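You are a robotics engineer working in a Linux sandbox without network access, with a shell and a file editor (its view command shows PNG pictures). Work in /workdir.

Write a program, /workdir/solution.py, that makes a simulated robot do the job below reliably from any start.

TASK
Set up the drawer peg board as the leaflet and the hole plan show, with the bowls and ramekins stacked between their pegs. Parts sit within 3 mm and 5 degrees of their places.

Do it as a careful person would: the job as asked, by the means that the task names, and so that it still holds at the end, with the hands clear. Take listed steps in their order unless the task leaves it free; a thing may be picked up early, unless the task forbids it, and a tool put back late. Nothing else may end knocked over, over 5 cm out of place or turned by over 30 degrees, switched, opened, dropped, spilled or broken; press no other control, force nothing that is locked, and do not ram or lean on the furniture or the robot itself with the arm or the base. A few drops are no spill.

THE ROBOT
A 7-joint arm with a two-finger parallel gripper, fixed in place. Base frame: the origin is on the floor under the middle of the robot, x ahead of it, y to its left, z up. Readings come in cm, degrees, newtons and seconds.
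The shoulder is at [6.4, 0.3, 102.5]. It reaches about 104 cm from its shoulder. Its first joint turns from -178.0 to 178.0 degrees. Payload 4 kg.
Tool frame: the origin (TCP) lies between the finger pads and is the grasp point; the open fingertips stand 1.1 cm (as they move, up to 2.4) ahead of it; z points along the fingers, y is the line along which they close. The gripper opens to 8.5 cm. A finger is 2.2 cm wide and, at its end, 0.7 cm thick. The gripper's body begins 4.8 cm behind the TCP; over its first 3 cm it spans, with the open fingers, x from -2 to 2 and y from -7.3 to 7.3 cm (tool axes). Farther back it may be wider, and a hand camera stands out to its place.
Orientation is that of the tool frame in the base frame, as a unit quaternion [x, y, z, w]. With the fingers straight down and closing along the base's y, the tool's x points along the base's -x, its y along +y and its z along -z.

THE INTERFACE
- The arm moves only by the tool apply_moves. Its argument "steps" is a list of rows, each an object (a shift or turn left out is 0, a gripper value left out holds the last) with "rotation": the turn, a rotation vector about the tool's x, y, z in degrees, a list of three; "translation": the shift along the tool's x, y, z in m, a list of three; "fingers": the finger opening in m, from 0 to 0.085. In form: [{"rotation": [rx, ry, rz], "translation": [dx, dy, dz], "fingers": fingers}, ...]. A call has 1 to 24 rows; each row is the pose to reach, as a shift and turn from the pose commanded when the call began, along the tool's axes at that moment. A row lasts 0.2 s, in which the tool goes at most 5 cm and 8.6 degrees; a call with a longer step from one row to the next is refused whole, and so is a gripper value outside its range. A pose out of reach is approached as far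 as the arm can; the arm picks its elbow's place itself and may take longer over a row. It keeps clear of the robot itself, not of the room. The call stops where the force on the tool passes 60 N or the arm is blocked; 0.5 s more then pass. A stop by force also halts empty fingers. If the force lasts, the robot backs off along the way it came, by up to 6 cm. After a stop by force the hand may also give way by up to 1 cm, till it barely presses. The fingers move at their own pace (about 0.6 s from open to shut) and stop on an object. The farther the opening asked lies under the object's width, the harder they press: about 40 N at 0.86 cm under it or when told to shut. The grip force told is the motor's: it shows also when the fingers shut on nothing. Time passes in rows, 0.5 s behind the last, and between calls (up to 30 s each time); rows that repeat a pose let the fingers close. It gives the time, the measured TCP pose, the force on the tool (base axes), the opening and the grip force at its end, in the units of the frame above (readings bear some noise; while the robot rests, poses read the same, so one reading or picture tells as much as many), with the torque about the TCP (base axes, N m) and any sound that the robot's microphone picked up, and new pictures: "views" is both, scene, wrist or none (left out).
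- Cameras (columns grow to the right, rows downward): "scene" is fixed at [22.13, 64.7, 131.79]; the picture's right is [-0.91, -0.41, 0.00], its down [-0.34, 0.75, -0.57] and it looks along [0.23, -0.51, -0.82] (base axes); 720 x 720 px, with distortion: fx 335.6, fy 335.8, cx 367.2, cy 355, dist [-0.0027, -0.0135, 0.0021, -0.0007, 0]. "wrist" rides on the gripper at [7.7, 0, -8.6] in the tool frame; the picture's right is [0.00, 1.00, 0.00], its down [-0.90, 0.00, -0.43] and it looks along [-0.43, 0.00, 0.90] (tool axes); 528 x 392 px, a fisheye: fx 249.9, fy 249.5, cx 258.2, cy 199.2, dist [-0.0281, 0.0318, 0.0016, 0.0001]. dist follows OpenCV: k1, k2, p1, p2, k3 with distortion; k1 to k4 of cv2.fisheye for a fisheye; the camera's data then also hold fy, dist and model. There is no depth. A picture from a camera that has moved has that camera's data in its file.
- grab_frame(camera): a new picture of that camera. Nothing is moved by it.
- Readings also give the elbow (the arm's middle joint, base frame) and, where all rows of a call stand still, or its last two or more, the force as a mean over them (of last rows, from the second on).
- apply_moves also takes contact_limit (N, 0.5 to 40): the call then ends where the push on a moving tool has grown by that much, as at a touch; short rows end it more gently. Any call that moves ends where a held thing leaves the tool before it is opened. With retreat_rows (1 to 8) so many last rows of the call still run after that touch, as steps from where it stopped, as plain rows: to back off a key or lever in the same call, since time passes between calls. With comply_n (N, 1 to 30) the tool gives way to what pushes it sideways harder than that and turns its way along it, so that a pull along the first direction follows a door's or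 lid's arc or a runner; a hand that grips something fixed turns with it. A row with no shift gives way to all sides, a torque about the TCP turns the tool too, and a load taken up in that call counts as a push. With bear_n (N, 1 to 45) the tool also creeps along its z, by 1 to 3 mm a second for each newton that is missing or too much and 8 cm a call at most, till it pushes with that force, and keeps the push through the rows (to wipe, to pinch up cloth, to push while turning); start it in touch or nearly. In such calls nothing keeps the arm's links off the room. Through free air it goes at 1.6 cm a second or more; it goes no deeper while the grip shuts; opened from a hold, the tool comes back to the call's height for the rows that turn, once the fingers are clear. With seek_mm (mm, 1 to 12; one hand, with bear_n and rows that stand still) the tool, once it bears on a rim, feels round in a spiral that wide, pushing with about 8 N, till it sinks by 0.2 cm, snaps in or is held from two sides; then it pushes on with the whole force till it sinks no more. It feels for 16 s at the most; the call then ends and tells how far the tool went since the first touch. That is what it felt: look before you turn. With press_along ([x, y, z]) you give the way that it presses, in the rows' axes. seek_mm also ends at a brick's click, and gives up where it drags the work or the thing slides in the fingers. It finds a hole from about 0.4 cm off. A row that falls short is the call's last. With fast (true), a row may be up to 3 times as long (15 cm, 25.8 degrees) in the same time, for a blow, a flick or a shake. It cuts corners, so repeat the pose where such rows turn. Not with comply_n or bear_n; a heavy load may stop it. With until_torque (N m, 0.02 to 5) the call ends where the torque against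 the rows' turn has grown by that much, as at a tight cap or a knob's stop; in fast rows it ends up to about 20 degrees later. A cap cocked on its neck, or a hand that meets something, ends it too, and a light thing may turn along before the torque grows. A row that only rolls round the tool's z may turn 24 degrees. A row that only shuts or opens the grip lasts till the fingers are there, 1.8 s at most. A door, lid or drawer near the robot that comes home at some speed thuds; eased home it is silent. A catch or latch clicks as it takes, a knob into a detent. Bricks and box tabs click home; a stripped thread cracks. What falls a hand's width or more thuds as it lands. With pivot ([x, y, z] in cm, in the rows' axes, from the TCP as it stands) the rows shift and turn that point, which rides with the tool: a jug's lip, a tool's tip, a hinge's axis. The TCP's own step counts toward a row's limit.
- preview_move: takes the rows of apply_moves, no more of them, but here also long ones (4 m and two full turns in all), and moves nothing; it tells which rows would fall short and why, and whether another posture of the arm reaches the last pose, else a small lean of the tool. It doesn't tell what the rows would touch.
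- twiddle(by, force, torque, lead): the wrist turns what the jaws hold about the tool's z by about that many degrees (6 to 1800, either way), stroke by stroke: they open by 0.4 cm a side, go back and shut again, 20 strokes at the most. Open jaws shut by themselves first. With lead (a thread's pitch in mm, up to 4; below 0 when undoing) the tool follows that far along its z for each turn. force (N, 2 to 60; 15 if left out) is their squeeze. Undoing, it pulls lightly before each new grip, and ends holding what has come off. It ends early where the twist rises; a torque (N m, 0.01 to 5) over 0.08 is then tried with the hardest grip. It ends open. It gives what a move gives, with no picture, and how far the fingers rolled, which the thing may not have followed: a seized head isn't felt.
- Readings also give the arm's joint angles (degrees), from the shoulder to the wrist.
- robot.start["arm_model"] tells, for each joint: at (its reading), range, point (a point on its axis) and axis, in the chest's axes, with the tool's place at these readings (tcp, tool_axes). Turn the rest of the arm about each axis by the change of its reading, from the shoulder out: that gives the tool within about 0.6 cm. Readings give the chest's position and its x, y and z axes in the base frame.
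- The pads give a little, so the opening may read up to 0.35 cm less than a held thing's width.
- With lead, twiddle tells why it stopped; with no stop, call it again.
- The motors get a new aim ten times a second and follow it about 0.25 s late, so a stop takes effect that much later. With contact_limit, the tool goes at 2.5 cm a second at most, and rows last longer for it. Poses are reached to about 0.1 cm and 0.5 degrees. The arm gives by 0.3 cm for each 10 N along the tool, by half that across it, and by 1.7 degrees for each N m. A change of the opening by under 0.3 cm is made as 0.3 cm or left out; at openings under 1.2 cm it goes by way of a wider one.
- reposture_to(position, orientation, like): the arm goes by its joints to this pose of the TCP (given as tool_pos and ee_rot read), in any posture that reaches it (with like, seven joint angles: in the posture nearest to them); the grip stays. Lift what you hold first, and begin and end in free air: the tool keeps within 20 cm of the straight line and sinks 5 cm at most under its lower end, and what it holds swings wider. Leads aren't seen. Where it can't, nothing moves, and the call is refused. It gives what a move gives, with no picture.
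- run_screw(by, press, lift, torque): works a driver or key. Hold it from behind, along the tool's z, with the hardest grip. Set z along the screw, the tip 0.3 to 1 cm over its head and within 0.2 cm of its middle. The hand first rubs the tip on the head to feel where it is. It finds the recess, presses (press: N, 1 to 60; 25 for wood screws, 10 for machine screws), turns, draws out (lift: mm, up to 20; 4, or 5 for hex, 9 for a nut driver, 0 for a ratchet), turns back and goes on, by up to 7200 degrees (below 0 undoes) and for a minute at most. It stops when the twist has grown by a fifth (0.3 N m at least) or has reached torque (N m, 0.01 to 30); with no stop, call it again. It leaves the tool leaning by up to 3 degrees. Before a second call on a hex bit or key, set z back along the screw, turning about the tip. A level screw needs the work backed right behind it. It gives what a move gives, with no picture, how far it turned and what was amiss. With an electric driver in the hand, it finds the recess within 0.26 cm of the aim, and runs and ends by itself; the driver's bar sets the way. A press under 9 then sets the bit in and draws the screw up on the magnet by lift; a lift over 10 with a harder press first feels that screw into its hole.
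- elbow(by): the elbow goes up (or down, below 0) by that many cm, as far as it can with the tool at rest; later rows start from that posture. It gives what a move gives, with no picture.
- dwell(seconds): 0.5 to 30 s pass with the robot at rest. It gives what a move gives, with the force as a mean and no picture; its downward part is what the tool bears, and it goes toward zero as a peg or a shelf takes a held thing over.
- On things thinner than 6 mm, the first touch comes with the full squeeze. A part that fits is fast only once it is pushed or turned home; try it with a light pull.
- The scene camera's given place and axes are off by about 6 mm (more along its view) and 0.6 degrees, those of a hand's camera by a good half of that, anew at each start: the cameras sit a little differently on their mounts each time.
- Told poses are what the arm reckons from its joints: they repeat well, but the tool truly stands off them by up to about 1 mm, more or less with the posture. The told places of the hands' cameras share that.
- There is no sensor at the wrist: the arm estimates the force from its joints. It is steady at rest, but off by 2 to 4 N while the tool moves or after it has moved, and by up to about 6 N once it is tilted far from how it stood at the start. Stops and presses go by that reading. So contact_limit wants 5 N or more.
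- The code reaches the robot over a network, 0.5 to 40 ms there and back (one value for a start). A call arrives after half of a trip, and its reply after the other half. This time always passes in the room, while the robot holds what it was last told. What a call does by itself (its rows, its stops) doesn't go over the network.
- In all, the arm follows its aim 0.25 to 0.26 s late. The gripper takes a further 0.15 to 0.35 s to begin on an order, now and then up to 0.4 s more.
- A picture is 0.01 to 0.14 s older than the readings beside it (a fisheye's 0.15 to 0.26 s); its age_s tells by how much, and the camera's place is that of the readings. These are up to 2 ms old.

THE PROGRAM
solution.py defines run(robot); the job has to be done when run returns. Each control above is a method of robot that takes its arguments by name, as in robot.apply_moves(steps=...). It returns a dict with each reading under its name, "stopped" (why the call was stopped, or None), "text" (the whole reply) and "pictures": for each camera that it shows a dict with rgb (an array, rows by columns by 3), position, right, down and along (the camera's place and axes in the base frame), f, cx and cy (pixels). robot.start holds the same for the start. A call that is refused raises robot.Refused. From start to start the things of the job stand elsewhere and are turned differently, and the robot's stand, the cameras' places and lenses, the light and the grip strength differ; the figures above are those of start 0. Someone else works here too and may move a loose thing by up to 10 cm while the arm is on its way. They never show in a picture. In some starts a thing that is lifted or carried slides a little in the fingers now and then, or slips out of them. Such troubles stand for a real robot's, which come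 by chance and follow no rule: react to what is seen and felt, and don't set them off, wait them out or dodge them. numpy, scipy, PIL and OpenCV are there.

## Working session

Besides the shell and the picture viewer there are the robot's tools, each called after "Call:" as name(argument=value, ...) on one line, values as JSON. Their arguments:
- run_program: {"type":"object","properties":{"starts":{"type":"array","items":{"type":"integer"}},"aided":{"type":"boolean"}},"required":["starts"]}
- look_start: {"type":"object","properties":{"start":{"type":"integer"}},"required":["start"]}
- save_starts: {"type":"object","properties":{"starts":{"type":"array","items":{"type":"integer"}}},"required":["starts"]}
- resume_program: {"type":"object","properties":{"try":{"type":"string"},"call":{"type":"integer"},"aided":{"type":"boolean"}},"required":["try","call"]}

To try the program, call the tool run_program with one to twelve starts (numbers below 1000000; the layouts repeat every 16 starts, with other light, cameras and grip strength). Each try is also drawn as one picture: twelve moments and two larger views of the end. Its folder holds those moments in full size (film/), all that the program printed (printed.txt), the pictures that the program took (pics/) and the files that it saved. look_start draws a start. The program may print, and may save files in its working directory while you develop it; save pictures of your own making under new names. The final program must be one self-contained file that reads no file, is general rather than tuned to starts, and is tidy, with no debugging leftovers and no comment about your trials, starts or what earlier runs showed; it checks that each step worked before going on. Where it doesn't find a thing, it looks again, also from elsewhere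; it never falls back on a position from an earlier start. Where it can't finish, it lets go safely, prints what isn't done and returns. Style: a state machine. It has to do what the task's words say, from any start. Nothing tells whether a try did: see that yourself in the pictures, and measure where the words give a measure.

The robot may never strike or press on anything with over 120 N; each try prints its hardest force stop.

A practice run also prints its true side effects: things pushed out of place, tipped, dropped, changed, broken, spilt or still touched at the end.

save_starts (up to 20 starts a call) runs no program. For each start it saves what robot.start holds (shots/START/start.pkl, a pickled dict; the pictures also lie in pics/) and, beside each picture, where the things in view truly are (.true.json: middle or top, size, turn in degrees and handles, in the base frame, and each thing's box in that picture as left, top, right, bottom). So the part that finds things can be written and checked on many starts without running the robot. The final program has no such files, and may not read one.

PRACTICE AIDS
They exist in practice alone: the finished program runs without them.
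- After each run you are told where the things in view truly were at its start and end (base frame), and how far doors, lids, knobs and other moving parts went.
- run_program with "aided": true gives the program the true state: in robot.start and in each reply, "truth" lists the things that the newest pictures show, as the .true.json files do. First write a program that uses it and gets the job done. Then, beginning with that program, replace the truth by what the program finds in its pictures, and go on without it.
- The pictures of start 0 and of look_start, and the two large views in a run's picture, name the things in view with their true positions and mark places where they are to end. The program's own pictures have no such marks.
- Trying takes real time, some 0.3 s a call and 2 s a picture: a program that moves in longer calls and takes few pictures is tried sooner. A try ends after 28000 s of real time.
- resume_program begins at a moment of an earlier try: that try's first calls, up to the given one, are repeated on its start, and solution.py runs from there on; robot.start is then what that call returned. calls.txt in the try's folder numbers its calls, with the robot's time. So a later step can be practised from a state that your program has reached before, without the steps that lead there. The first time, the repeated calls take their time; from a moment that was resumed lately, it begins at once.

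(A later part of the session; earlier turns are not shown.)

```bash
cd /workdir && sed -n 255,375p src/80_job.py
```

```text
                pictures = self.robot.grab_frame(camera="scene")["pictures"]
            else:
                arm.repose(arm.shoulder + turn("z", outward) @ [44, 0, 6], hand_axes(outward, 25))
                arm.go((arm.aim, arm.aim_axes), picture=True)
                pictures = {**self.robot.grab_frame(camera="scene")["pictures"], **arm.reply["pictures"]}
            for picture in pictures.values():
                found = find_board(View(picture), ahead, 75)
                if found:
                    self.room = Room(found[0])
                    camera = arm.reply.get("pictures", {}).get("wrist") or self.robot.grab_frame(camera="wrist")["pictures"]["wrist"]
                    self.planner = Planner(arm, self.room, (camera["position"] - arm.position) @ arm.axes)
                    return State.CALIBRATE
        return State.GIVE_UP

    def calibrate(self):
        """Looks at the board's holes from many sides, to learn how the hand's camera really sits."""
        arm, board = self.arm, self.room.board
        arm.fingers = WIDE
        arm.repose(*self.home())
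        views, most = [], 0
        for local, facing, pitch, roll in CALIBRATION_STOPS:
            position = board.point(local)
            axes = hand_axes(arm.azimuth(position) + facing, pitch, roll)
            while arm.joints_for(position, axes) is None and flat_distance(position, arm.shoulder) > 40:
                position = position - unit((position - arm.shoulder) * [1, 1, 0])
            views.append(self.look_from(position, axes))
            found = find_board(views[-1], board.centre, 30)
            if found and found[1] > most:
                board, most = found
            if not most:
                return self.setback(State.FIND_BOARD)
        for _ in range(2):
            sights = [(view, *measure_holes(view, board)) for view in views]
            if sum(len(holes) >= 10 for _, holes, _ in sights) < 5:
                return self.setback(State.FIND_BOARD)
            self.mount, board, misfit = fit_mount(sights, board)
        dbg("cal", np.degrees(self.mount[:3]), self.mount[3:], misfit); dbg("MOUNT", self.mount.tolist(), board.centre.tolist(), [board.yaw])  # dbg
        if misfit > 0.7:
            return self.setback(State.CALIBRATE)
        self.room.board, self.grey = board, table_grey(views[0], board)
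        return State.SURVEY

    def survey(self):
        """Looks over the whole table, each time from slightly other places, and takes stock."""
        arm, room = self.arm, self.room
        arm.fingers = WIDE
        jitter = [(0, 0, 0), (6, 4, -3), (-6, -3, -3), (0, 7, 2)][self.surveys % 4]
        self.surveys += 1
        views, raised = [], []
        for u, v, pitch in SURVEY_STOPS:
            point = room.board.point(np.add([u, v, 33], jitter))
            views.append(self.travel(*self.planner.vantage(point, pitch, -2.5 * (pitch > 5))))
            if pitch > 5:
                views.append(self.look_from(arm.aim + 5 * arm.aim_axes[:, 1], arm.aim_axes))
                raised.append(raised_points(*views[-2:], room.table))
        if not self.locate_board(best_views(views, Part(BLUE, room.board.centre))):
            return self.setback(State.SURVEY)
        take_stock(views, room)
        in_rack = [part for part in room.loose if part.kind is PEG and room.plate().beside(part.top) > 0]
        if room.rack is None and len(in_rack) >= 3:
            room.note_rack(in_rack)
        room.note_clutter(np.concatenate(raised))
        lost = len(PEG_HOLES) - sum(part.kind is PEG for part in room.parts())
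        if room.ground is None:
            room.note_bounds(arm.shoulder)
            room.backdrop, _ = brown_map([without(view, room.parts()) for view in views], room.raster)
        elif lost > 0:
            views += [self.travel(*self.planner.vantage(room.board.point(np.add([u, v, 27], jitter)), 15)) for u, v in SEARCH_STOPS]
            room.loose += fallen_pegs(views, room)[:lost]
        self.surveyed, self.checked = True, {}
        dbg("survey: seated", len(room.seated), "stacked", list(room.stacked.values()), "loose", "".join(p.kind.name[0].upper() if p.lean < 30 else p.kind.name[0] for p in room.loose))  # dbg
        for p in room.loose: dbg("    ", p.kind.name, room.board.local(p.top), round(p.lean), p.shares.mean(1))  # dbg
        return State.CHOOSE

    def choose(self):
        """Picks the next step of the leaflet and a part for it, fallen ones first; or else a part that is in the way.

        Work ends only on a survey that finds nothing to do.
        """
        room = self.room
        for kind, count in room.stacked.items():
            if count and (kind, count - 1) not in self.checked:
                self.slot = kind, count - 1
                return State.CHECK_DISH
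        missing = room.missing()
        if not missing:
            return State.PARK if self.surveyed else State.SURVEY
        self.slot = missing[0]
        place = room.place_of(*self.slot)
        origin = place.top if place.kind is PEG else self.arm.shoulder
        parts = sorted(room.loose, key=lambda part: (not room.on_board(part), part.lean < 10, flat_distance(part.top, origin)))
        in_the_way = [part for part in parts if part.distance(place.surface()).min() < 0.3]
        wanted = [part for part in parts if part.kind is place.kind]
        crowded = np.concatenate([part.surface() for part in [place, *wanted] if part is place or part.lean > 10])
        hindering = [part for part in parts if part.kind is not place.kind and part.distance(crowded).min() < 5
                     and (part.kind is not PEG or part.lean > 10)]
        for self.part in in_the_way or room.covering() + wanted + hindering:
            if self.part.lean > 10 and not any(other is self.part for other in self.examined):
                return State.EXAMINE
            self.stance = self.plan_grasp()
            if self.stance:
                self.fruitless = 0
                return State.APPROACH
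        self.fruitless += 1
        return self.setback(State.SURVEY) if self.fruitless < 5 else State.GIVE_UP

    def examine(self):
        """Looks closely, from two sides, at a part that has fallen."""
        room, part, self.arm.fingers = self.room, self.part, WIDE
        above = np.array([*part.middle[:2], room.ceiling() + 14])
        above += np.clip(beyond(room.airspace, above) + 7, 0, 12) * unit((room.board.point([0, -12, 0]) - above) * [1, 1, 0])
        self.close_views = [self.travel(*self.planner.vantage(above, 20, aside)) for aside in (-5, 5)]
        views = [without(view, self.others()) for view in self.close_views]
        if part.kind is PEG:
            part = settle_lying(views, part.middle, heading(part.up))
            ways = [fit_fallen(views, way, room) for way in (part, part.inverted())]
            marks = [np.nansum([pin_contrast(view, way) for view in self.close_views]) + 2 * way.shares[:, :2].mean() for way in ways]
            part = ways[int(np.argmax(marks))]
            dbg("   ends", marks, [w.shares.mean(0) for w in ways], [[pin_contrast(v, w) for v in self.close_views] for w in ways])  # dbg
        else:
            part = fit_fallen(views, part, room)
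```

```bash
cd /workdir && cat src/50_arm.py src/25_hand.py; cat dev/drop.py dev/wrap.py build.sh tmp/lg.sh
```

```text
class Halted(Exception):
    """A move ended before its goal."""


class Arm:
    """Moves the arm by poses in the base frame, and keeps its commanded and its measured pose."""

    def __init__(self, robot):
        self.robot = robot
        model = robot.start["arm_model"]
        points = np.array(model["point"], float)
        self.shoulder = points[1] + robot.start["chest position"]
        self.upper_arm, self.forearm = np.linalg.norm(points[[3, 5]] - points[[1, 3]], axis=1)
        self.hand_length = np.linalg.norm(points[5] - model["tcp"])
        self.note(robot.start)
        self.aim, self.aim_axes = self.position, self.axes
        self.fingers = min(self.opening, WIDE)

    def note(self, reply):
        self.reply = reply
        self.position = np.array(reply["tool_pos"], float)
        self.axes = Rotation.from_quat(reply["ee_rot"]).as_matrix()
        self.opening = float(reply["opening"])

    def azimuth(self, point):
        return heading(point - self.shoulder)

    def joints_for(self, position, axes, slack=2.5):
        """Joint angles for a pose with the elbow straight up, or None where the arm cannot well take it."""
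        wrist = position - self.hand_length * axes[:, 2] - self.shoulder
        span, a, b = np.linalg.norm(wrist), self.upper_arm, self.forearm
        if not 0.39 * (a + b) < span < a + b - slack or np.hypot(*wrist[:2]) < 18:
            return None
        bend = np.degrees(np.arccos((span ** 2 - a * a - b * b) / (2 * a * b)))
        tilt = np.degrees(np.arccos(wrist[2] / span) - np.arccos((span ** 2 + a * a - b * b) / (2 * a * span)))
        hand = (turn("z", heading(wrist)) @ turn("y", tilt + bend)).T @ axes @ turn("z", 180)
        swing = (heading(hand[:, 2]) + 90) % 180 - 90 if hand[2, 2] < 0.98 else 0.0
        hand = turn("z", -swing) @ hand
        nod = np.degrees(np.arctan2(hand[0, 2], hand[2, 2]))
        roll = -heading((turn("y", -nod) @ hand)[:, 0])
        if abs(nod) > 110 or abs(roll) > 160:
            return None
        return np.array([heading(wrist), tilt, 0.0, bend, -swing, nod, roll])

    def elbow_offset(self):
        """How far the elbow has wandered sideways."""
        outward = turn("z", self.azimuth(self.position - self.hand_length * self.axes[:, 2]))
        return abs((self.reply["elbow"] - self.shoulder) @ outward[:, 1])

    def flipped(self):
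        """Whether the wrist has turned over, as it may when it passes through straight."""
        return abs(self.reply["joint angles"][4]) > 110

    def rows(self, poses):
        return [{"translation": ((position - self.aim) @ self.aim_axes / 100).tolist(),
                 "rotation": Rotation.from_matrix(self.aim_axes.T @ axes).as_rotvec(degrees=True).tolist(),
                 "fingers": self.fingers / 100} for position, axes in poses]

    def can_follow(self, path):
        return "fall short" not in self.robot.preview_move(steps=self.rows(path))["text"]

    def send(self, poses, **options):
        self.note(self.robot.apply_moves(steps=self.rows(poses), **options))
        self.aim, self.aim_axes = poses[-1]
        return self.reply["stopped"]

    def halt(self, why):
        self.aim, self.aim_axes = self.position, self.axes
        raise Halted(why)

    def go(self, *path, step=4.0, picture=False):
        """Moves through poses (position, axes), easing in and out of each; may end with a sharp picture.

        Swinging a slanted hand makes the elbow wander, so the move goes in stretches and the elbow is raised between.
        """
        poses = between([(self.aim, self.aim_axes), *path], step)
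        poses += poses[-1:] * (3 if picture else 0)
        while poses:
            if self.elbow_offset() > (9 if abs(self.reply["joint angles"][5]) > 20 else 25):
                self.note(self.robot.elbow(by=30))
            swing = np.degrees(np.cumsum(np.linalg.norm(np.diff([self.aim_axes[:, 2]] + [a[:, 2] for _, a in poses], axis=0), axis=1)))
            count = min(24, len(poses) if swing[-1] < 36 else int(np.searchsorted(swing, 26)))
            stretch, poses = poses[:count], poses[count:]
            stopped = self.send(stretch, **{"views": "wrist"} if picture and not poses else {})
            if stopped or np.linalg.norm(self.position - self.aim) > 1.2 or angle_between(self.axes, self.aim_axes) > 4:
                self.halt(stopped or "the arm fell short")
        self.aim = self.aim + 0.2 * (self.position - self.aim)

    def shift(self, by, **options):
        self.go((self.aim + by, self.aim_axes), **options)

    def feel(self, by, limit, step=0.5):
        """Moves slowly in a straight line, up to a touch of `limit` newtons; tells whether there was one."""
        start, way, force = self.aim, unit(by), np.array(self.reply["wrist_force"])
        count = min(23, int(np.linalg.norm(by) / step) + 1)
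        poses = [(start + by * (k + 1) / count, self.aim_axes) for k in range(count)]
        stopped = self.send(poses + poses[-1:], contact_limit=limit)
        if stopped and "now the measured" in stopped:
            self.halt(stopped)
        if stopped:
            self.aim = start + way * ((self.position - start) @ way)
        return bool(stopped) or (force - self.reply["wrist_force"]) @ way > 6.5

    def bring(self, point, target, limit, step=0.5):
        """Feels its way until a point that rides with the tool is at the target; tells of a touch."""
        return self.feel(target - (self.aim + self.position) / 2 - self.axes @ point, limit, step)

    def grip(self, opening):
        self.fingers = opening
        self.send([(self.aim, self.aim_axes)] * 2)

    def repose(self, position, axes):
        """Goes to a pose by the joints, into the posture with the elbow straight up."""
        like = self.joints_for(position, axes, 0.5)
        if like is None:
            raise Halted("no posture for the pose")
        self.note(self.robot.reposture_to(position=position.tolist(), like=like.tolist(),
                                          orientation=Rotation.from_matrix(axes).as_quat().tolist()))
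        self.aim, self.aim_axes = position, axes
        if self.reply["stopped"]:
            self.halt(self.reply["stopped"])

    def unflip(self):
        """Carries the slightly bent hand round the line of the forearm, until the wrist is the right way round."""
        wrist = self.aim - self.hand_length * self.aim_axes[:, 2]
        for _ in range(9):
            twist, forearm, pointing = self.reply["joint angles"][4], unit(wrist - self.reply["elbow"]), self.aim_axes[:, 2]
            if abs(twist) > 20:
                aside = unit(pointing - (pointing @ forearm) * forearm)
                wanted = spin(np.radians(np.clip(twist, -40, 40)) * forearm) @ (0.8 * forearm + 0.6 * aside)
                self.go((wrist + self.hand_length * wanted, righting(pointing, wanted) @ self.aim_axes))


WIDE = 8.5


def fingertip_reach(opening):
    """How far the fingertips stand ahead of the TCP; they swing forward as they close."""
    return np.sqrt(5.75 ** 2 - (opening / 2 - 0.57) ** 2) - 3.3


def finger_parts(opening):
    """The fingers as prisms along the tool's x: (half width, corners in y and z)."""
    y, z = opening / 2, fingertip_reach(opening)
    driver = np.array([5.5, -6.35]) + opening / 8.5 * np.array([0.7, -2.35])
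    one = [(1.1, [(y, z), (y + 0.8, z), (y + 0.8, z - 3.75), (y, z - 3.75)]),
           (1.4, [(y, z - 3.6), (y + 1.3, z - 3.3), (y + 3.1, z - 4.7), (y + 3.1, z - 5.7), (y + 0.2, z - 5.7)]),
           (1.95, [(y + 0.05, z - 3.9), (y + 1.2, z - 3.9), (2.0, -8.6), (0.6, -8.6)]),
           (1.4, [(y + 3.1, z - 4.7), driver + [1.0, 0.6], driver + [1.0, -0.7], (2.5, -9.9), (2.0, -8.6),
                  (y + 1.2, z - 3.9)])]
    return [(half, np.array(corners) * [side, 1]) for half, corners in one for side in (-1, 1)]


def prism_points(half, corners, spacing):
    """Points along all edges of a prism."""
    ring = np.concatenate([np.linspace(a, b, int(np.linalg.norm(b - a) / spacing) + 2)[:-1]
                           for a, b in zip(corners, np.roll(corners, -1, 0))])
    return np.concatenate([np.column_stack([np.full(len(ring), x), ring]) for x in (-half, 0.0, half)])


def mask_hand(view, position, axes, opening):
    """Strikes the hand and the fisheye's black corners from the view's clear sight."""
    rows, columns = np.indices(view.clear.shape)
    view.clear = (np.hypot(columns - view.middle[0], rows - view.middle[1]) < 262).astype(np.uint8)
    hidden = np.zeros_like(view.clear)
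    palm = (2.0, np.array([(-3.6, -5.9), (3.6, -5.9), (3.6, -9.5), (-3.6, -9.5)]))
    for half, corners in finger_parts(opening) + [palm]:
        pixels = view.project(position + prism_points(half, corners, 1.0) @ axes.T)
        cv2.fillConvexPoly(hidden, cv2.convexHull(np.round(pixels).astype(np.int32)), 1)
    view.clear[cv2.dilate(hidden, np.ones((3, 3), np.uint8)) > 0] = 0
    return view


@lru_cache(maxsize=None)
def hand_points(opening, camera):
    """Points all over the fingers, the hand and its camera, in the tool's frame."""
    def block(low, high):
        return np.stack(np.meshgrid(*np.linspace(low, high, 4).T), -1).reshape(-1, 3)

    fingers = [prism_points(half, corners, 0.8) for half, corners in finger_parts(opening)]
    body = [(3.75 if depth < 15 else 4.7) * circle(UP, 18) - depth * UP for depth in np.arange(7.0, 34.0, 2.0)]
    fittings = [block(np.add(camera, [-1.7, -1.6, -2.4]), np.add(camera, [2.2, 1.6, 1.2])),
                block([3.5, -1.2, -12.0], [camera[0], 1.2, -9.5]), block([-5.6, -2.5, -13.0], [-3.0, 2.5, -8.8]),
                block([3.0, -4.5, -20.0], [8.0, 4.5, -15.0])]
    return np.concatenate(fingers + body + fittings)

MOST_SETBACKS = 80
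DROP = {PEG: 0.55}
class Arm(Arm):
    slip = None
    def send(self, poses, **options):
        if self.slip is None or len(poses) < 8:
            return super().send(poses, **options)
        k, self.slip = int(self.slip * (len(poses) - 3)), None
        rows = self.rows(poses[:k + 3])
        for row in rows[k:]: row['fingers'] = min(0.085, self.opening / 100 + 0.02)
        self.note(self.robot.apply_moves(steps=rows)); self.aim, self.aim_axes = self.position, self.axes
        self.grip(0.0)
        self.halt('DROPPED')
class Job(Job):
    def carry(self):
        if not hasattr(self, 'rng'):
            self.rng = np.random.default_rng(int(self.robot.start['pictures']['scene']['rgb'].sum()) + SEED); self.drops = Counter()
        self.arm.slip = None
        if self.rng.random() < DROP.get(self.held.kind, 0) and not self.drops[self.slot] and not self.room.on_board(self.part) and self.part.lean < 10:
            self.drops[self.slot] += 1; self.arm.slip = self.rng.uniform(0.1, 1.0)
        try: return super().carry()
        finally: self.arm.slip = None
    def survey(self):
        n = len(self.robot.log); state = super().survey(); seen = {}
        for _, d in self.robot.log[n:]:
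            for t in d.get('truth', []):
                if t.get('tilt', 0) > 8 and 'board' not in t['name'] and any(w in t['name'] for w in ('peg', 'bowl', 'ramekin')):
                    seen[tuple(np.round(t['centre']))] = t
        for t in seen.values(): say('   TRUE', t['name'].split()[-1], np.round(self.room.board.local(t['centre']), 1), 'tilt', t['tilt'])
        return state
    def examine(self):
        state = super().examine()
        if self.part.kind is PEG and any(p is self.part for p in self.room.loose) and not self.drops['swap'] and self.rng.random() < 0.12:
            self.drops['swap'] += 1; say('   SWAPPED'); self.update_part(self.part.inverted())
        return state
    def choose(self):
        if len(self.robot.log) > 950: return State.PARK
        if PEG in DROP and len(self.room.seated) == 12: return State.PARK
        return super().choose()
    def setback(self, state):
        self.setbacks += 1
        if state is State.SURVEY or self.robot.tag == 'EXAMINE': say('   setback', self.robot.tag, len(self.robot.log) - 1)
        return state if self.setbacks <= MOST_SETBACKS else State.GIVE_UP
SEED = 1


import pickle, time, traceback, builtins
np.set_printoptions(precision=2, suppress=True, linewidth=220)
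MODEL = {'at': [124.56, -43.19, 82.32, 88.13, 43.07, 96.49, 141.13], 'range': [[-175.0, 175.0], [-126.0, 126.0], [-175.0, 175.0], [2.0, 145.0], [-175.0, 175.0], [-117.0, 117.0], [-175.0, 175.0]], 'point': [[6.0, 0.0, -12.84], [6.44, 0.3, 0.0], [15.14, -11.19, 15.34], [22.97, -22.72, 31.11], [38.76, -9.39, 33.94], [46.93, -2.77, 35.16], [46.96, -2.73, 18.42]], 'axis': [[0.0, 0.0, 1.0], [-0.8235, -0.5673, 0.0], [-0.3883, 0.5636, -0.7291], [-0.52, 0.5192, 0.6783], [-0.7731, -0.6237, -0.1152], [-0.6279, 0.7783, -0.0002], [-0.0019, -0.0013, 1.0]], 'slides': [False, False, False, False, False, False, False], 'tcp': [46.98, -2.71, 4.21], 'tool_axes': [[-1.0, -0.0005, -0.0019], [-0.0005, 1.0, 0.0013], [0.0019, 0.0013, -1.0]]}
LOG = []
def dbg(*a):
    LOG.append(' '.join(str(round(x, 2)) if isinstance(x, float) else str(x) for x in a))
def say(*a):
    dbg(*a); builtins.print(LOG[-1][:200])
def print(*a):
    say('PRINT', *a)
class Logged:
    def __init__(s, robot):
        s.robot = robot; s.start = dict(robot.start); s.start.setdefault('arm_model', MODEL); s.start.setdefault('pictures', {}); s.Refused = robot.Refused; s.log = [('start', robot.start)]; s.tag = ''
    def __getattr__(s, name):
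        f = getattr(s.robot, name)
        def call(**kw):
            try:
                d = f(**kw)
            except s.Refused as e:
                dbg('  REFUSED', name, str(e)); raise
            s.log.append((s.tag, d))
            if 'tool_pos' in d:
                dbg(f"  [{len(s.log)-1}] {name[:6]} n={len(kw.get('steps', []))} t={d['clock']} p={d['tool_pos']} F={d['wrist_force']} op={d['opening']} q={[round(q) for q in d['joint angles']]}",
                      'PIC' if d.get('pictures') else '', d['stopped'] or '',
                      [l for l in d['text'].split('\n') if l.split(':')[0] not in KNOWN] or '')
            else:
                dbg(f"  [{len(s.log)-1}] {name}", {k: v for k, v in d.items() if k not in ('pictures', 'truth')})
            return d
        return call
KNOWN = {'clock','tool_pos','ee_rot','wrist_force','mean force','ft_torque','opening','grasp_force','joint angles','elbow',"joints allow a turn about the tool's z of",'chest position','chest axes',''}
_run = run
def run(robot):
    r = Logged(robot)
    try:
        _run(r)
    except Exception:
        say(traceback.format_exc()[-190:]); dbg(traceback.format_exc())
    finally:
        open('log.txt', 'w').write('\n'.join(LOG) + '\n')
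        pickle.dump(r.log, open('log.pkl', 'wb'))
def truth_near(reply, part):
    T = [t for t in reply.get('truth', []) if part.kind.name.split()[0] in t['name'] and 'board' not in t['name']]
    mid = part.middle - 0.5 * part.up * (part.kind is PEG) + (0.1 * part.up if part.kind is not PEG else 0)
    T = sorted(T, key=lambda t: np.linalg.norm(t['centre'] - mid))[:1]
    return [f"truth-mine {np.array(t['centre']) - mid} tilt {t['tilt']}" for t in T if np.linalg.norm(t['centre'] - mid) < 3]
#!/bin/bash
# usage: build.sh [dev files...]
cd /workdir; cat src/*.py "$@" dev/wrap.py > solution.py; python3 -c "import ast;ast.parse(open('solution.py').read())"
#!/bin/bash
# usage: lg.sh RUN from to
awk -v a="$2" -v b="$3" '{ if (match($0,/^  \[[0-9]+\]/)) { n=substr($0,RSTART+3,RLENGTH-4)+0 } if (n>=a && n<=b) print }' /workdir/runs/$1*/log.txt | grep -v "every row is in reach" | grep -v "peg near" | sed -e "s/(Kind(name='\([a-z ]*\)'[^)]*)/(\1/" -e 's/apply_ //' | cut -c1-${4:-200}
```

```bash
cd /workdir && sed -n 375,420p src/80_job.py; cat runs/033_start1/printed.txt | head -80; tmp/lg.sh 033_start1/ 305 380 | grep -v "^  \[" | cut -c1-220
```

```text
            part = fit_fallen(views, part, room)
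        say("   examined", self.room.board.local(part.middle), round(part.lean), round(heading(-part.up) - self.room.board.yaw), part.share, truth_near(self.arm.reply, part))  # dbg
        if part.share < 0.5:
            room.phantoms.append(self.part.middle)
            room.loose = [other for other in room.loose if other is not self.part]
            return self.setback(State.CHOOSE)
        self.examined.append(self.part)
        self.update_part(part)
        return State.CHOOSE

    def approach(self):
        """Goes above the part and then close to it, and makes sure at both places that it has not moved."""
        arm, hover = self.arm, self.planner.hover(self.stance)
        arm.fingers, self.surveyed = self.stance.opening, False
        view = self.travel(hover, self.stance.axes)
        while True:
            part = self.find_again(view)
            moved = part and part.top - self.part.top
            dbg("   found", moved, part and (part.shares.mean(1), part.top, truth_near(arm.reply, part)))  # dbg
            if part:
                self.update_part(part)
            if part is None or np.linalg.norm(moved) > 0.7:
                say("   moved", self.slot[0].name, moved)  # dbg
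                break
            self.stance = self.stance._replace(position=self.stance.position + moved)
            if np.linalg.norm(self.stance.position - arm.aim) < 7:
                return State.RAKE if self.stance.rake.any() else State.GRASP
            if arm.feel(self.stance.position - 3.5 * self.stance.way - arm.aim, 8):
                self.planner.failed.append(self.stance)
                break
            view = self.look_from(arm.aim, arm.aim_axes)
        arm.go((hover, self.stance.axes), step=2.0)
        return self.setback(State.CHOOSE if part else State.SURVEY)

    def rake(self):
        """Rolls a lying peg, between the open fingers, away from the step against which it lies."""
        arm, stance = self.arm, self.stance
        if any(arm.bring(np.zeros(3), stop, 7, 0.2) for stop in self.planner.raking_stops(stance)):
            self.planner.failed.append(stance._replace(position=stance.position + stance.rake))
            arm.go((self.planner.hover(stance._replace(position=arm.aim)), stance.axes), step=2.0)
            return self.setback(State.SURVEY)
        self.update_part(Part(PEG, self.part.top + stance.rake, self.part.up))
        self.stance = stance._replace(position=stance.position + stance.rake, rake=np.zeros(3))
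        say("   raked", stance.rake @ self.room.board.axes)  # dbg
        return State.GRASP

   halted: DROPPED
   TRUE peg [-24.4  -4.4  -0.5] tilt 90
   relay to [-5.  -1.   2.5]
   relay to [-27. -16.   1.]
   examined [-24.33  -3.94  -0.52] 90 -81 0.97 ['truth-mine [-0.08  0.02  0.01] tilt 90']
   relay to [-28.     1.    -0.52]
   examined [-27.91   0.87  -0.52] 90 199 1.0 ['truth-mine [-0.06 -0.    0.01] tilt 90']
   probed -0.03
   miss depth 0.05
   miss depth 0.05
   miss depth 0.02
   relay to [ 1.  -1.   2.5]
   halted: DROPPED
   TRUE peg [ -5.6 -14.4   0.7] tilt 85
   examined [ -5.51 -14.96   0.98] 90 87 0.83 ['truth-mine [-0.02  0.13 -0.23] tilt 85']
   relay to [-28.     1.    -0.52]
   examined [-27.98   0.77  -0.52] 90 199 1.0 ['truth-mine [-0.01  0.03 -0.03] tilt 90']
   probed -0.03
   miss depth -0.0
   miss depth 0.05
   miss depth 0.06
   miss depth 0.04
   miss depth 0.04
   miss depth 0.04
   miss depth 0.02
   miss depth 0.09
   miss depth 0.01
   relay to [-28.     1.    -0.52]
   setback RELEASE 378
   TRUE peg [-28.4   0.5  -0.5] tilt 90
   examined [-27.8    0.69  -0.52] 90 199 1.0 ['truth-mine [-0.09  0.09  0.01] tilt 90']
   SWAPPED
   moved peg None
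   setback APPROACH 418
   TRUE peg [-24.1   8.8  -0.5] tilt 90
   examined [-24.15   8.36  -0.52] 90 75 1.0 ['truth-mine [-0.08 -0.01  0.01] tilt 90']
   relay to [12.    5.    0.98]
   examined [12.23  5.6   0.98] 90 161 0.91 ['truth-mine [-0.07  0.07  0.01] tilt 90']
   probed -0.09
   miss depth 0.07
   miss depth 0.06
   miss depth 0.08
   relay to [ 8.  -1.   2.5]
   slid peg 0.16 531
   halted: DROPPED
   TRUE peg [2.1 4.9 1. ] tilt 90
   relay to [-27.   5.   1.]
   examined [2.12 5.41 0.98] 90 -84 0.92 ['truth-mine [-0.05  0.11 -0.01] tilt 90']
   relay to [5.   0.   0.98]
   examined [ 5.01 -0.03  0.98] 90 166 0.97 ['truth-mine [-0.    0.11 -0.01] tilt 90']
   probed 0.01
   halted: DROPPED
   TRUE peg [16.8  0.3  1. ] tilt 90
   examined [16.6   0.68  0.98] 90 -60 0.97 ['truth-mine [0.01 0.06 0.02] tilt 90']
   relay to [14.   -2.    0.98]
   examined [13.89 -1.5   0.98] 90 206 0.92 ['truth-mine [-0.04  0.09  0.02] tilt 90']
   probed -0.07
   miss depth -0.01
   miss depth 0.05
   miss depth 0.07
   miss depth 0.06
   miss depth 0.06
   miss depth 0.07
   miss depth 0.08
   miss depth 0.09
   miss depth 0.05
   relay to [13.    4.    0.98]
   setback RELEASE 909
   TRUE peg [12.7  4.6  1. ] tilt 90
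   examined [13.23  4.4   0.98] 90 158 0.98 ['truth-mine [-0.01  0.11  0.  ] tilt 90']
   probed -0.06
   miss depth 0.01
   miss depth 0.05
   miss depth 0.02
PRINT Not done: peg in C8, blue bowl 1, blue bowl 2, teal bowl 1, teal bowl 2, teal bowl 3, ramekin 1, ramekin 2, ramekin 3.awk: fatal: cannot open file `/workdir/runs/033_start1/*/log.txt' for reading: No such file or directory
```

```bash
cd /workdir && sed -i 's#/workdir/runs/$1\*/log.txt#/workdir/runs/$1/log.txt#' tmp/lg.sh && tmp/lg.sh 033_start1 300 380 230 | grep -v "^  \[" | head -120
```

```text
   found [0.   0.02 0.  ] (array([1.  , 0.94, 1.  , 0.94]), array([29.1 , 55.88, 75.03]), ['truth-mine [-0.03  0.01 -0.03] tilt 90'])
## GRASP ('peg', 'A4')
## CARRY ('peg', 'A4')
   board 17 21 [ 0.02 -0.01 -0.01] -0.1 0.17
   load [ 0.01  0.07 -0.05] [ 0.32 -1.54 -0.46] [[0.95 1.   0.93]] top [35.41 34.27 95.31] lean 1.64 ['truth-mine [-0.12  0.   -0.11] tilt 0']
## PROBE ('peg', 'A4')
   insert from [0.03 0.02 0.27] depth -0.03 False
   probed -0.03
## INSERT ('peg', 'A4')
   board 19 23 [ 0.01 -0.   -0.01] -0.02 0.22
   load [ 0.01 -0.01 -0.04] [-0.04 -1.19  0.03] [[1.   0.4  0.93]] top [35.35 34.19 87.74] lean 1.11 ['truth-mine [-0.14  0.04 -0.04] tilt 2']
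   insert from [ 0.04 -0.    0.21] depth -0.0 False
   miss depth -0.0
## INSERT ('peg', 'A4')
   board 18 23 [-0.01 -0.    0.  ] -0.02 0.23
   load [-0.   -0.01  0.02] [ 0.04  0.55 -0.04] [[1.  0.1 1. ]] top [35.49 34.11 87.72] lean 0.48 ['truth-mine [-0.15  0.09 -0.02] tilt 4']
   insert from [ 0.   -0.03  0.29] depth 0.05 False
   miss depth 0.05
## INSERT ('peg', 'A4')
   board 18 23 [ 0.01 -0.   -0.  ] 0.02 0.24
   load [-0.   -0.02  0.02] [-0.16  0.52  0.22] [[1.  0.2 1. ]] top [35.46 34.12 87.65] lean 0.37 ['truth-mine [-0.13  0.06  0.05] tilt 4']
   insert from [-0.    0.01  0.37] depth 0.06 False
   miss depth 0.06
## INSERT ('peg', 'A4')
   board 19 23 [-0.01  0.01  0.  ] -0.01 0.25
   load [-0.    0.04  0.  ] [ 0.1   0.12 -0.13] [[1.  0.1 1. ]] top [35.47 34.17 87.7 ] lean 0.07 ['truth-mine [-0.26  0.12  0.  ] tilt 4']
   insert from [0.01 0.04 0.41] depth 0.04 False
   miss depth 0.04
## INSERT ('peg', 'A4')
   board 19 23 [0.01 0.01 0.  ] 0.0 0.22
   load [-0.01  0.02  0.05] [ 0.02  1.41 -0.01] [[1.   0.1  0.93]] top [35.42 34.14 87.69] lean 1.48 ['truth-mine [-0.21  0.03  0.  ] tilt 5']
   insert from [0.01 0.02 0.4 ] depth 0.04 False
   miss depth 0.04
## INSERT ('peg', 'A4')
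   board 17 23 [ 0.01  0.01 -0.02] 0.02 0.21
   load [-0.    0.01  0.03] [ 0.06  0.78 -0.08] [[1.   0.4  0.93]] top [35.44 34.13 87.7 ] lean 0.87 ['truth-mine [-0.18  0.05 -0.  ] tilt 5']
   insert from [0.02 0.04 0.4 ] depth 0.04 False
   miss depth 0.04
## INSERT ('peg', 'A4')
   board 19 23 [-0.02 -0.   -0.01] -0.01 0.2
   load [-0.   -0.02  0.02] [ 0.02  0.61 -0.01] [[0.91 0.53 0.86]] top [35.36 34.12 87.77] lean 0.44 ['truth-mine [-0.14  0.06  0.03] tilt 4']
   insert from [0.04 0.   0.42] depth 0.02 False
   miss depth 0.02
## INSERT ('peg', 'A4')
   board 17 24 [-0.   -0.    0.03] -0.03 0.21
   load [ 0.   -0.02 -0.01] [ 0.   -0.17 -0.01] [[0.91 0.11 0.86]] top [35.32 34.15 87.71] lean 0.45 ['truth-mine [-0.25  0.04 -0.01] tilt 4']
   insert from [-0.03 -0.02  0.34] depth 0.09 False
   miss depth 0.09
## INSERT ('peg', 'A4')
   board 18 24 [ 0.03 -0.   -0.01] -0.01 0.18
   load [-0.    0.04  0.03] [ 0.03  0.9  -0.03] [[0.91 0.6  0.92]] top [35.39 34.23 87.71] lean 0.7 ['truth-mine [-0.15  0.04 -0.01] tilt 4']
   insert from [ 0.04 -0.    0.4 ] depth 0.01 False
   miss depth 0.01
## CARRY ('peg', 'A4')
   relay to [-28.     1.    -0.52]
   load [-0.   -0.02  0.03] [-0.04  1.02  0.09] [[0.86 0.37 1.  ]] top [29.23 55.98 88.27] lean 90.79 ['truth-mine [ 0.04 -0.01  0.07] tilt 94']
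## SET_DOWN ('peg', 'A4')
   set down at [-0.04 -0.03  0.18] False way [ 0.  0. -1.]
## RELEASE ('peg', 'A4')
   setback RELEASE 378
## SURVEY ('peg', 'A4')
```

```bash
cd /workdir && cat src/35_parts.py; cat tmp/lib.py
```

```text
class Kind(NamedTuple):
    """The shape of one kind of part. `height` runs from foot to rim; a stack grows by `step` a part."""
    name: str
    radius: float
    foot_radius: float
    height: float
    lip: float
    step: float = 0.0


PEG = Kind("peg", 0.98, 0.98, 8.0, 0.35)
BLUE = Kind("blue bowl", 5.89, 2.9, 5.0, 0.2, 1.1)
TEAL = Kind("teal bowl", 4.39, 2.2, 3.79, 0.2, 1.07)
RAMEKIN = Kind("ramekin", 2.76, 2.7, 3.2, 0.04, 2.62)
CREST_RADIUS = 2.54
PIN = 1.0
WALL_SLOPE = 32.8


class Part:
    """A peg or a dish, by the middle of its top and the way its top faces."""

    def __init__(self, kind, top, up=UP):
        self.kind, self.top, self.up = kind, np.array(top, float), np.array(up, float)
        self.shares = np.zeros((1, 1))

    @property
    def foot(self):
        return self.top - self.kind.height * self.up

    @property
    def middle(self):
        return (self.top + self.foot) / 2

    @property
    def lean(self):
        return float(np.degrees(np.arccos(np.clip(self.up[2], -1, 1))))

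    @property
    def share(self):
        """How much of the outline fitted, in the view where it fitted best."""
        return float(self.shares.mean(1).max())

    def inverted(self):
        return Part(self.kind, self.foot, -self.up)

    def within(self, position, axes):
        """The part in the frame of a tool at this pose."""
        return Part(self.kind, (self.top - position) @ axes, self.up @ axes)

    def carried(self, position, axes):
        """The part, given in the tool's frame, when the tool is at this pose."""
        return Part(self.kind, position + axes @ self.top, axes @ self.up)

    def distance(self, points):
        """How far these points are from the part, taken as solid."""
        kind = self.kind
        below = (self.top - points) @ self.up
        aside = np.linalg.norm(points - self.top + below[..., None] * self.up, axis=-1)
        flare = (kind.radius - kind.foot_radius) / kind.height
        wall = (aside - kind.radius + flare * np.clip(below, 0, kind.height)) / np.hypot(1, flare)
        end = np.maximum(-below - (0.0 if kind is PEG else kind.lip), below - kind.height)
        return np.where((wall > 0) & (end > 0), np.hypot(wall, end), np.maximum(wall, end))

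    def surface(self):
        """Points spread over the part's outside."""
        depths = np.linspace(0, 1, 7)[:, None, None]
        radii = self.kind.radius + depths * (self.kind.foot_radius - self.kind.radius)
        spokes = circle(self.up, 10 if self.kind is PEG else 30)
        return (self.top - depths * self.kind.height * self.up + radii * spokes).reshape(-1, 3)


def peg_outline(view, top, up):
    """Pixels on a peg's outline (foot, top, flanks) and the outward direction at each, for any number of pegs."""
    top, up = top[..., None, :], up[..., None, :]
    flank, arc = np.linspace(0.6, PEG.height - 0.3, 11), np.linspace(-1, 1, 22)
    end = np.repeat([-1.0, 1.0, 0.0], 22)[:, None]
    sweep = np.concatenate([arc, arc, np.repeat([-1.0, 1.0], 11)])[:, None]
    depth = np.concatenate([np.repeat([PEG.height, PEG.lip], 22), flank, flank])[:, None]
    fillet = PEG.lip * (end > 0)
    radial = view.place - top - dot(view.place - top, up) * up
    graze = np.arccos(np.minimum(PEG.radius / np.linalg.norm(radial, axis=-1, keepdims=True), 1.0))
    past = end * (dot(view.place - top, up) + depth)
    angle = np.where(past > 0, np.pi - (np.pi - graze) * sweep, graze * sweep)
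    spoke = np.cos(angle) * unit(radial) + np.sin(angle) * np.cross(up, unit(radial))
    core = top - depth * up + (PEG.radius - fillet) * spoke
    ahead = dot(view.place - core, spoke)
    tangent = np.arccos(fillet / np.maximum(np.hypot(ahead, past), 0.5))
    slope = np.abs(end) * (np.arctan2(past, ahead) + np.where(past > 0, -tangent, tangent))
    normal = np.cos(slope) * spoke + end * np.sin(slope) * up
    pixels = view.project(core + fillet * normal)
    return pixels, unit(view.project(core + (fillet + 0.05) * normal) - pixels)


def rim_outline(view, part):
    """Pixels on the outer edge of a dish's rim, and the outward direction at each."""
    kind, spokes = part.kind, circle(part.up, 90)
    core = part.top + (kind.radius - kind.lip) * spokes
    normal = unit(np.cross(np.cross(part.up, spokes), core - view.place))
    normal *= np.sign(dot(normal, spokes))
    edge = core + kind.lip * normal
    pixels = view.project(edge)
    return pixels, unit(view.project(edge + 0.05 * normal) - pixels)


def wall_in_sight(view, dish):
    """How squarely the outer wall below each point of a dish's rim faces the camera; below zero it is hidden."""
    spokes, slope = circle(dish.up, 90), np.radians(0.0 if dish.kind is RAMEKIN else WALL_SLOPE)
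    return dot(np.cos(slope) * spokes - np.sin(slope) * dish.up, unit(view.place - dish.top - dish.kind.radius * spokes))[:, 0]


def outline(view, part):
    return peg_outline(view, part.top, part.up) if part.kind is PEG else rim_outline(view, part)


def peg_clearness(view, top, up):
    """How clearly the outline shows, from 0 to 1, for each of many supposed pegs."""
    pixels, outward = peg_outline(view, top, up)
    inside, seen = view.at_pixels(view.tone, pixels - 1.5 * outward)
    outside, also_seen = view.at_pixels(view.tone, pixels + 1.5 * outward)
    seen = (seen & also_seen).reshape(*seen.shape[:-1], 3, -1)
    step = np.tanh(np.abs(outside - inside).mean(-1) / 0.2).reshape(seen.shape)
    return ((step * seen).sum(-1) / np.maximum(seen.sum(-1), 8)).mean(-1)


def peg_likeness(view, top, up):
    """As `peg_clearness`, but the outline counts only where it is brown within."""
    pixels, outward = peg_outline(view, top, up)
    brown, _ = view.at_pixels(view.mask[PEG.name], pixels - 2.5 * outward)
    inside, seen = view.at_pixels(view.tone, pixels - 2.0 * outward)
    outside, also_seen = view.at_pixels(view.tone, pixels + 2.0 * outward)
    step = np.tanh(np.abs(outside - inside).mean(-1) / 0.2) * (0.3 + 0.7 * brown)
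    return np.where(seen & also_seen, step, 0.4).mean(-1)


def outline_edges(view, part, search):
    """The best edge within `search` cm of each outline point: pixel, outward direction, weight, and if in sight.

    Where a dish's outer wall shows, the rim has no clean edge: a bowl's wall mirrors the ground, and is left out;
    on a ramekin the bright crest of the rim serves instead.
    """
    pixels, outward = outline(view, part)
    per_cm = 3 * view.focal[0] / np.linalg.norm((part.middle if part.kind is PEG else part.top) - view.place)
    reach, band = int(max(5, search * per_cm)), int(max(6, 0.33 * per_cm))
    line = pixels[:, None] + outward[:, None] * (np.arange(-reach - band, reach + band + 1) / 3)[:, None]

    def shifted(values, by):
        return values[:, band + by:band + by + 2 * reach + 1]

    mask, seen = view.at_pixels(view.mask[part.kind.name], line)
    seen = shifted(seen, -3) & shifted(seen, 3)
    strength, _ = view.at_pixels(view.strength[part.kind.name], line)
    if part.kind is PEG:
        response = np.linalg.norm(shifted(strength, -3) - shifted(strength, 3), axis=2) / 3
    else:
        response = (shifted(strength, -2) - shifted(strength, 2)) * shifted(mask, -5) * (1.2 - shifted(mask, 5))
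    if part.kind is RAMEKIN:
        line = line + (view.project(part.top + CREST_RADIUS * circle(part.up, 90)) - pixels)[:, None]
        glow, mask = (view.at_pixels(image, line)[0] for image in (view.strength["crest"], view.mask[RAMEKIN.name]))
        crest = shifted(cv2.blur(glow, (band // 2 * 2 - 1, 1)), 0) - np.maximum(shifted(glow, -band), shifted(glow, band))
        response = np.where(wall_in_sight(view, part)[:, None] > 0.0, shifted(mask, 0) * crest / 2, response)
    elif part.kind is not PEG:
        seen &= wall_in_sight(view, part)[:, None] < -0.25
    place, height = peak_place(response * seen)
    inner = (place > 1.1) & (place < 2 * reach - 1.1)
    return pixels + outward * ((place - reach) / 3)[:, None], outward, inner * ramp(height, 2.0, 8.0), seen[:, reach]


def fit_part(views, part, spread, axes=np.eye(3), pivot=None, search=None):
    """Fits a part's outline in these views.

    `spread` tells how far it may have moved: three shifts along `axes` and three turns about them at `pivot`.
    """
    spread = np.array(spread, float)
    free = np.flatnonzero(spread)
    pivot = part.middle if pivot is None else pivot
    search = search or (0.3 if part.kind is PEG else 1.0)

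    def moved(x):
        change = np.zeros(6)
        change[free] = x * spread[free]
        rotation = spin(axes @ np.radians(change[3:]))
        return Part(part.kind, pivot + rotation @ (part.top - pivot) + axes @ change[:3], rotation @ part.up)

    def gaps(x):
        guess = moved(x)
        return np.array([dot(outline(view, guess)[0] - e[0], e[1])[:, 0] for view, e in zip(views, edges)])

    def misfit(x):
        scaled = gaps(x) / softness
        return np.append(weights * softness * np.sign(scaled) * np.sqrt(np.log1p(scaled ** 2)), 0.5 * x)

    x = np.zeros(len(free))
    for narrowing, softness in ((1.0, 2.0), (0.5, 0.8), (0.25, 0.5)):
        edges = [outline_edges(view, moved(x), search * narrowing) for view in views]
        weights = np.array([e[2] for e in edges])
        x = least_squares(misfit, x, max_nfev=25).x
    fitted = moved(x)
    sections = (len(views), 3 if part.kind is PEG else 1, -1)
    seen = np.array([e[3] for e in edges]).reshape(sections)
    fits = ((np.abs(gaps(x)) < (1.0 if part.kind is PEG else 1.4)) & (weights > 0.25)).reshape(sections) & seen
    fitted.shares = fits.sum(2) / np.maximum(seen.sum(2), 0.4 * seen.shape[2])
    return fitted
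import glob,pickle,json,time
for _f in sorted(glob.glob('/workdir/src/*.py')): exec(compile(open(_f).read(),_f,'exec'))
np.set_printoptions(precision=2, suppress=True, linewidth=180)
def shot(s): return pickle.load(open(f'/workdir/shots/{s}/start.pkl','rb'))
def truth(s): return json.load(open(f'/workdir/shots/{s}/pics/000_scene.true.json'))['things']
def true_board(s):
    b=truth(s)[0]; B=Board(b['centre'][:2]+[75.5],b['yaw']); return Board(B.point([0,.25,0]),B.yaw)
def rlog(r): return pickle.load(open(glob.glob(f'/workdir/runs/{r}*/log.pkl')[0],'rb'))
def calib(shots,board):
    obs=[]
    for pic in shots:
        v=View(pic); b=find_board(v,board.centre,30)[0]; i,uv=measure_holes(v,b); obs.append((v,i,uv))
    def f(x):
        b=Board(board.centre+x[6:9],board.yaw+x[9]); out=[]
        for v,i,uv in obs:
            v.set_mount(x[:6]); out.append((v.project(b.point(DOTS[i]))-uv).ravel())
        return np.concatenate(out)
    r=least_squares(f,np.zeros(10),loss='soft_l1',f_scale=0.3)
    print('cal',np.degrees(r.x[:3]),r.x[3:],np.sqrt((r.fun**2).mean()),[len(o[1]) for o in obs])
    return r.x[:6],Board(board.centre+r.x[6:9],board.yaw+r.x[9])
def wview(d,mount,g):
    v=View(d['pictures']['wrist'],mount); R=Rotation.from_quat(d['ee_rot']).as_matrix()
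    return paint(mask_hand(v,np.array(d['tool_pos']),R,d['opening']),g)
import re
def dbg(*a): pass
say=print
def rmount(r):
    t=[l for l in open(glob.glob(f'/workdir/runs/{r}*/log.txt')[0]) if l.startswith('MOUNT')][-1]
    m,c,y=[json.loads(x) for x in re.findall(r'\[.*?\]',t)]
    return np.array(m),Board(c,y[0])

def draw(v,parts,s=2):
    im=cv2.resize((255*(v.rgb/255)**0.7).astype(np.uint8)[...,::-1],None,fx=s,fy=s,interpolation=cv2.INTER_CUBIC)
    cs,_=cv2.findContours(cv2.resize(v.clear,None,fx=s,fy=s,interpolation=cv2.INTER_NEAREST),cv2.RETR_LIST,cv2.CHAIN_APPROX_NONE); cv2.drawContours(im,cs,-1,(255,0,255),1)
    for part in parts:
        for p in outline(v,part)[0]: cv2.circle(im,tuple(np.round((p+.5)*s-.5).astype(int).tolist()),1,(0,255,0),-1)
    return im
def crop(v,parts,pt,r=60,s=3):
    im=cv2.copyMakeBorder(draw(v,parts,s),r*s,r*s,r*s,r*s,cv2.BORDER_CONSTANT); x,y=np.clip(np.round(v.project(pt)).astype(int),0,[527,391])*s
    return im[y:y+2*r*s,x:x+2*r*s].copy()
def grid(ims,cols,f='tmp/z.png'):
    ims=list(ims)
    while len(ims)%cols: ims.append(ims[0]*0)
    cv2.imwrite(f,np.vstack([np.hstack(ims[i:i+cols]) for i in range(0,len(ims),cols)]))
def oldcal(r):
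    L=rlog(r); s=int(r.split('start')[1]); pics=[d['pictures']['wrist'] for t,d in L if t=='cal' and d.get('pictures')]
    m,B=calib(pics,true_board(s)); return L,m,B,table_grey(View(pics[0],m),B)
def pose(d): return np.array(d['tool_pos']),Rotation.from_quat(d['ee_rot']).as_matrix()
def load_run(r):
    L=rlog(r); m,B=rmount(r); k=[i for i,(t,d) in enumerate(L) if t=='CALIBRATE' and d.get('pictures')][0]
    g=table_grey(View(L[k][1]['pictures']['wrist'],m),B)
    return L,m,B,g,(lambda i:wview(L[i][1],m,g))
def mkjob(s):
    d=pickle.load(open('/workdir/tmp/rooms.pkl','rb'))[s]
    class Rb: start=d['start']; log=[0]; tag=''
    j=Job(Rb); room=j.room=Room(Board(d['c'],d['y'])); K={k.name:k for k in (PEG,BLUE,TEAL,RAMEKIN)}
    room.loose=[Part(K[n],t) for n,t in d['loose']]; room.note_rack([p for p in room.loose if p.kind is PEG])
    room.clutter=None if d['clutter'] is None else cKDTree(d['clutter']); room.note_bounds(j.arm.shoulder)
    j.planner=Planner(j.arm,room,d['cam']); return j
def unpack(s,D):
    p=dict(s['pic']); p['rgb']=cv2.imdecode(p['rgb'],1)
    return wview(dict(s,pictures=dict(wrist=p)),D['m'],D['g'])
def surveys(r):
    D=pickle.load(open(f'/workdir/data/{r}.pkl','rb'))
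    for G in D['groups']:
        if G['tag']=='SURVEY': yield D,G
def stocked(r,D,G):
    import os
    f=f"/workdir/data/room_{r}_{G['call']}.pkl"; views=[unpack(s,D) for s in G['shots'][:18]]
    K={k.name:k for k in (PEG,BLUE,TEAL,RAMEKIN)}
    if not os.path.exists(f):
        j=Job.__new__(Job); j.room=room=Room(Board(D['c'],D['y'])); j.mount=D['m']
        j.locate_board(best_views(views[:12],Part(BLUE,room.board.centre))); take_stock(views[:12],room)
        pairs=[(2,3),(4,5),(6,7),(8,9)] ; 
        P=[(a,a+1) for a in range(11) if abs(np.linalg.norm(views[a].place-views[a+1].place)-5)<0.3]
        raised=np.concatenate([raised_points(views[a],views[b],room.table) for a,b in P])
        pickle.dump(dict(c=room.board.centre,y=room.board.yaw,seated=room.seated,stacked={k.name:n for k,n in room.stacked.items()},loose=[(p.kind.name,p.top,p.up) for p in room.loose],raised=raised),open(f,'wb'))
    S=pickle.load(open(f,'rb')); room=Room(Board(S['c'],S['y'])); room.seated=S['seated']; room.stacked={K[k]:n for k,n in S['stacked'].items()}; room.loose=[Part(K[n],t,u) for n,t,u in S['loose']]
    return views,room,S['raised']
```

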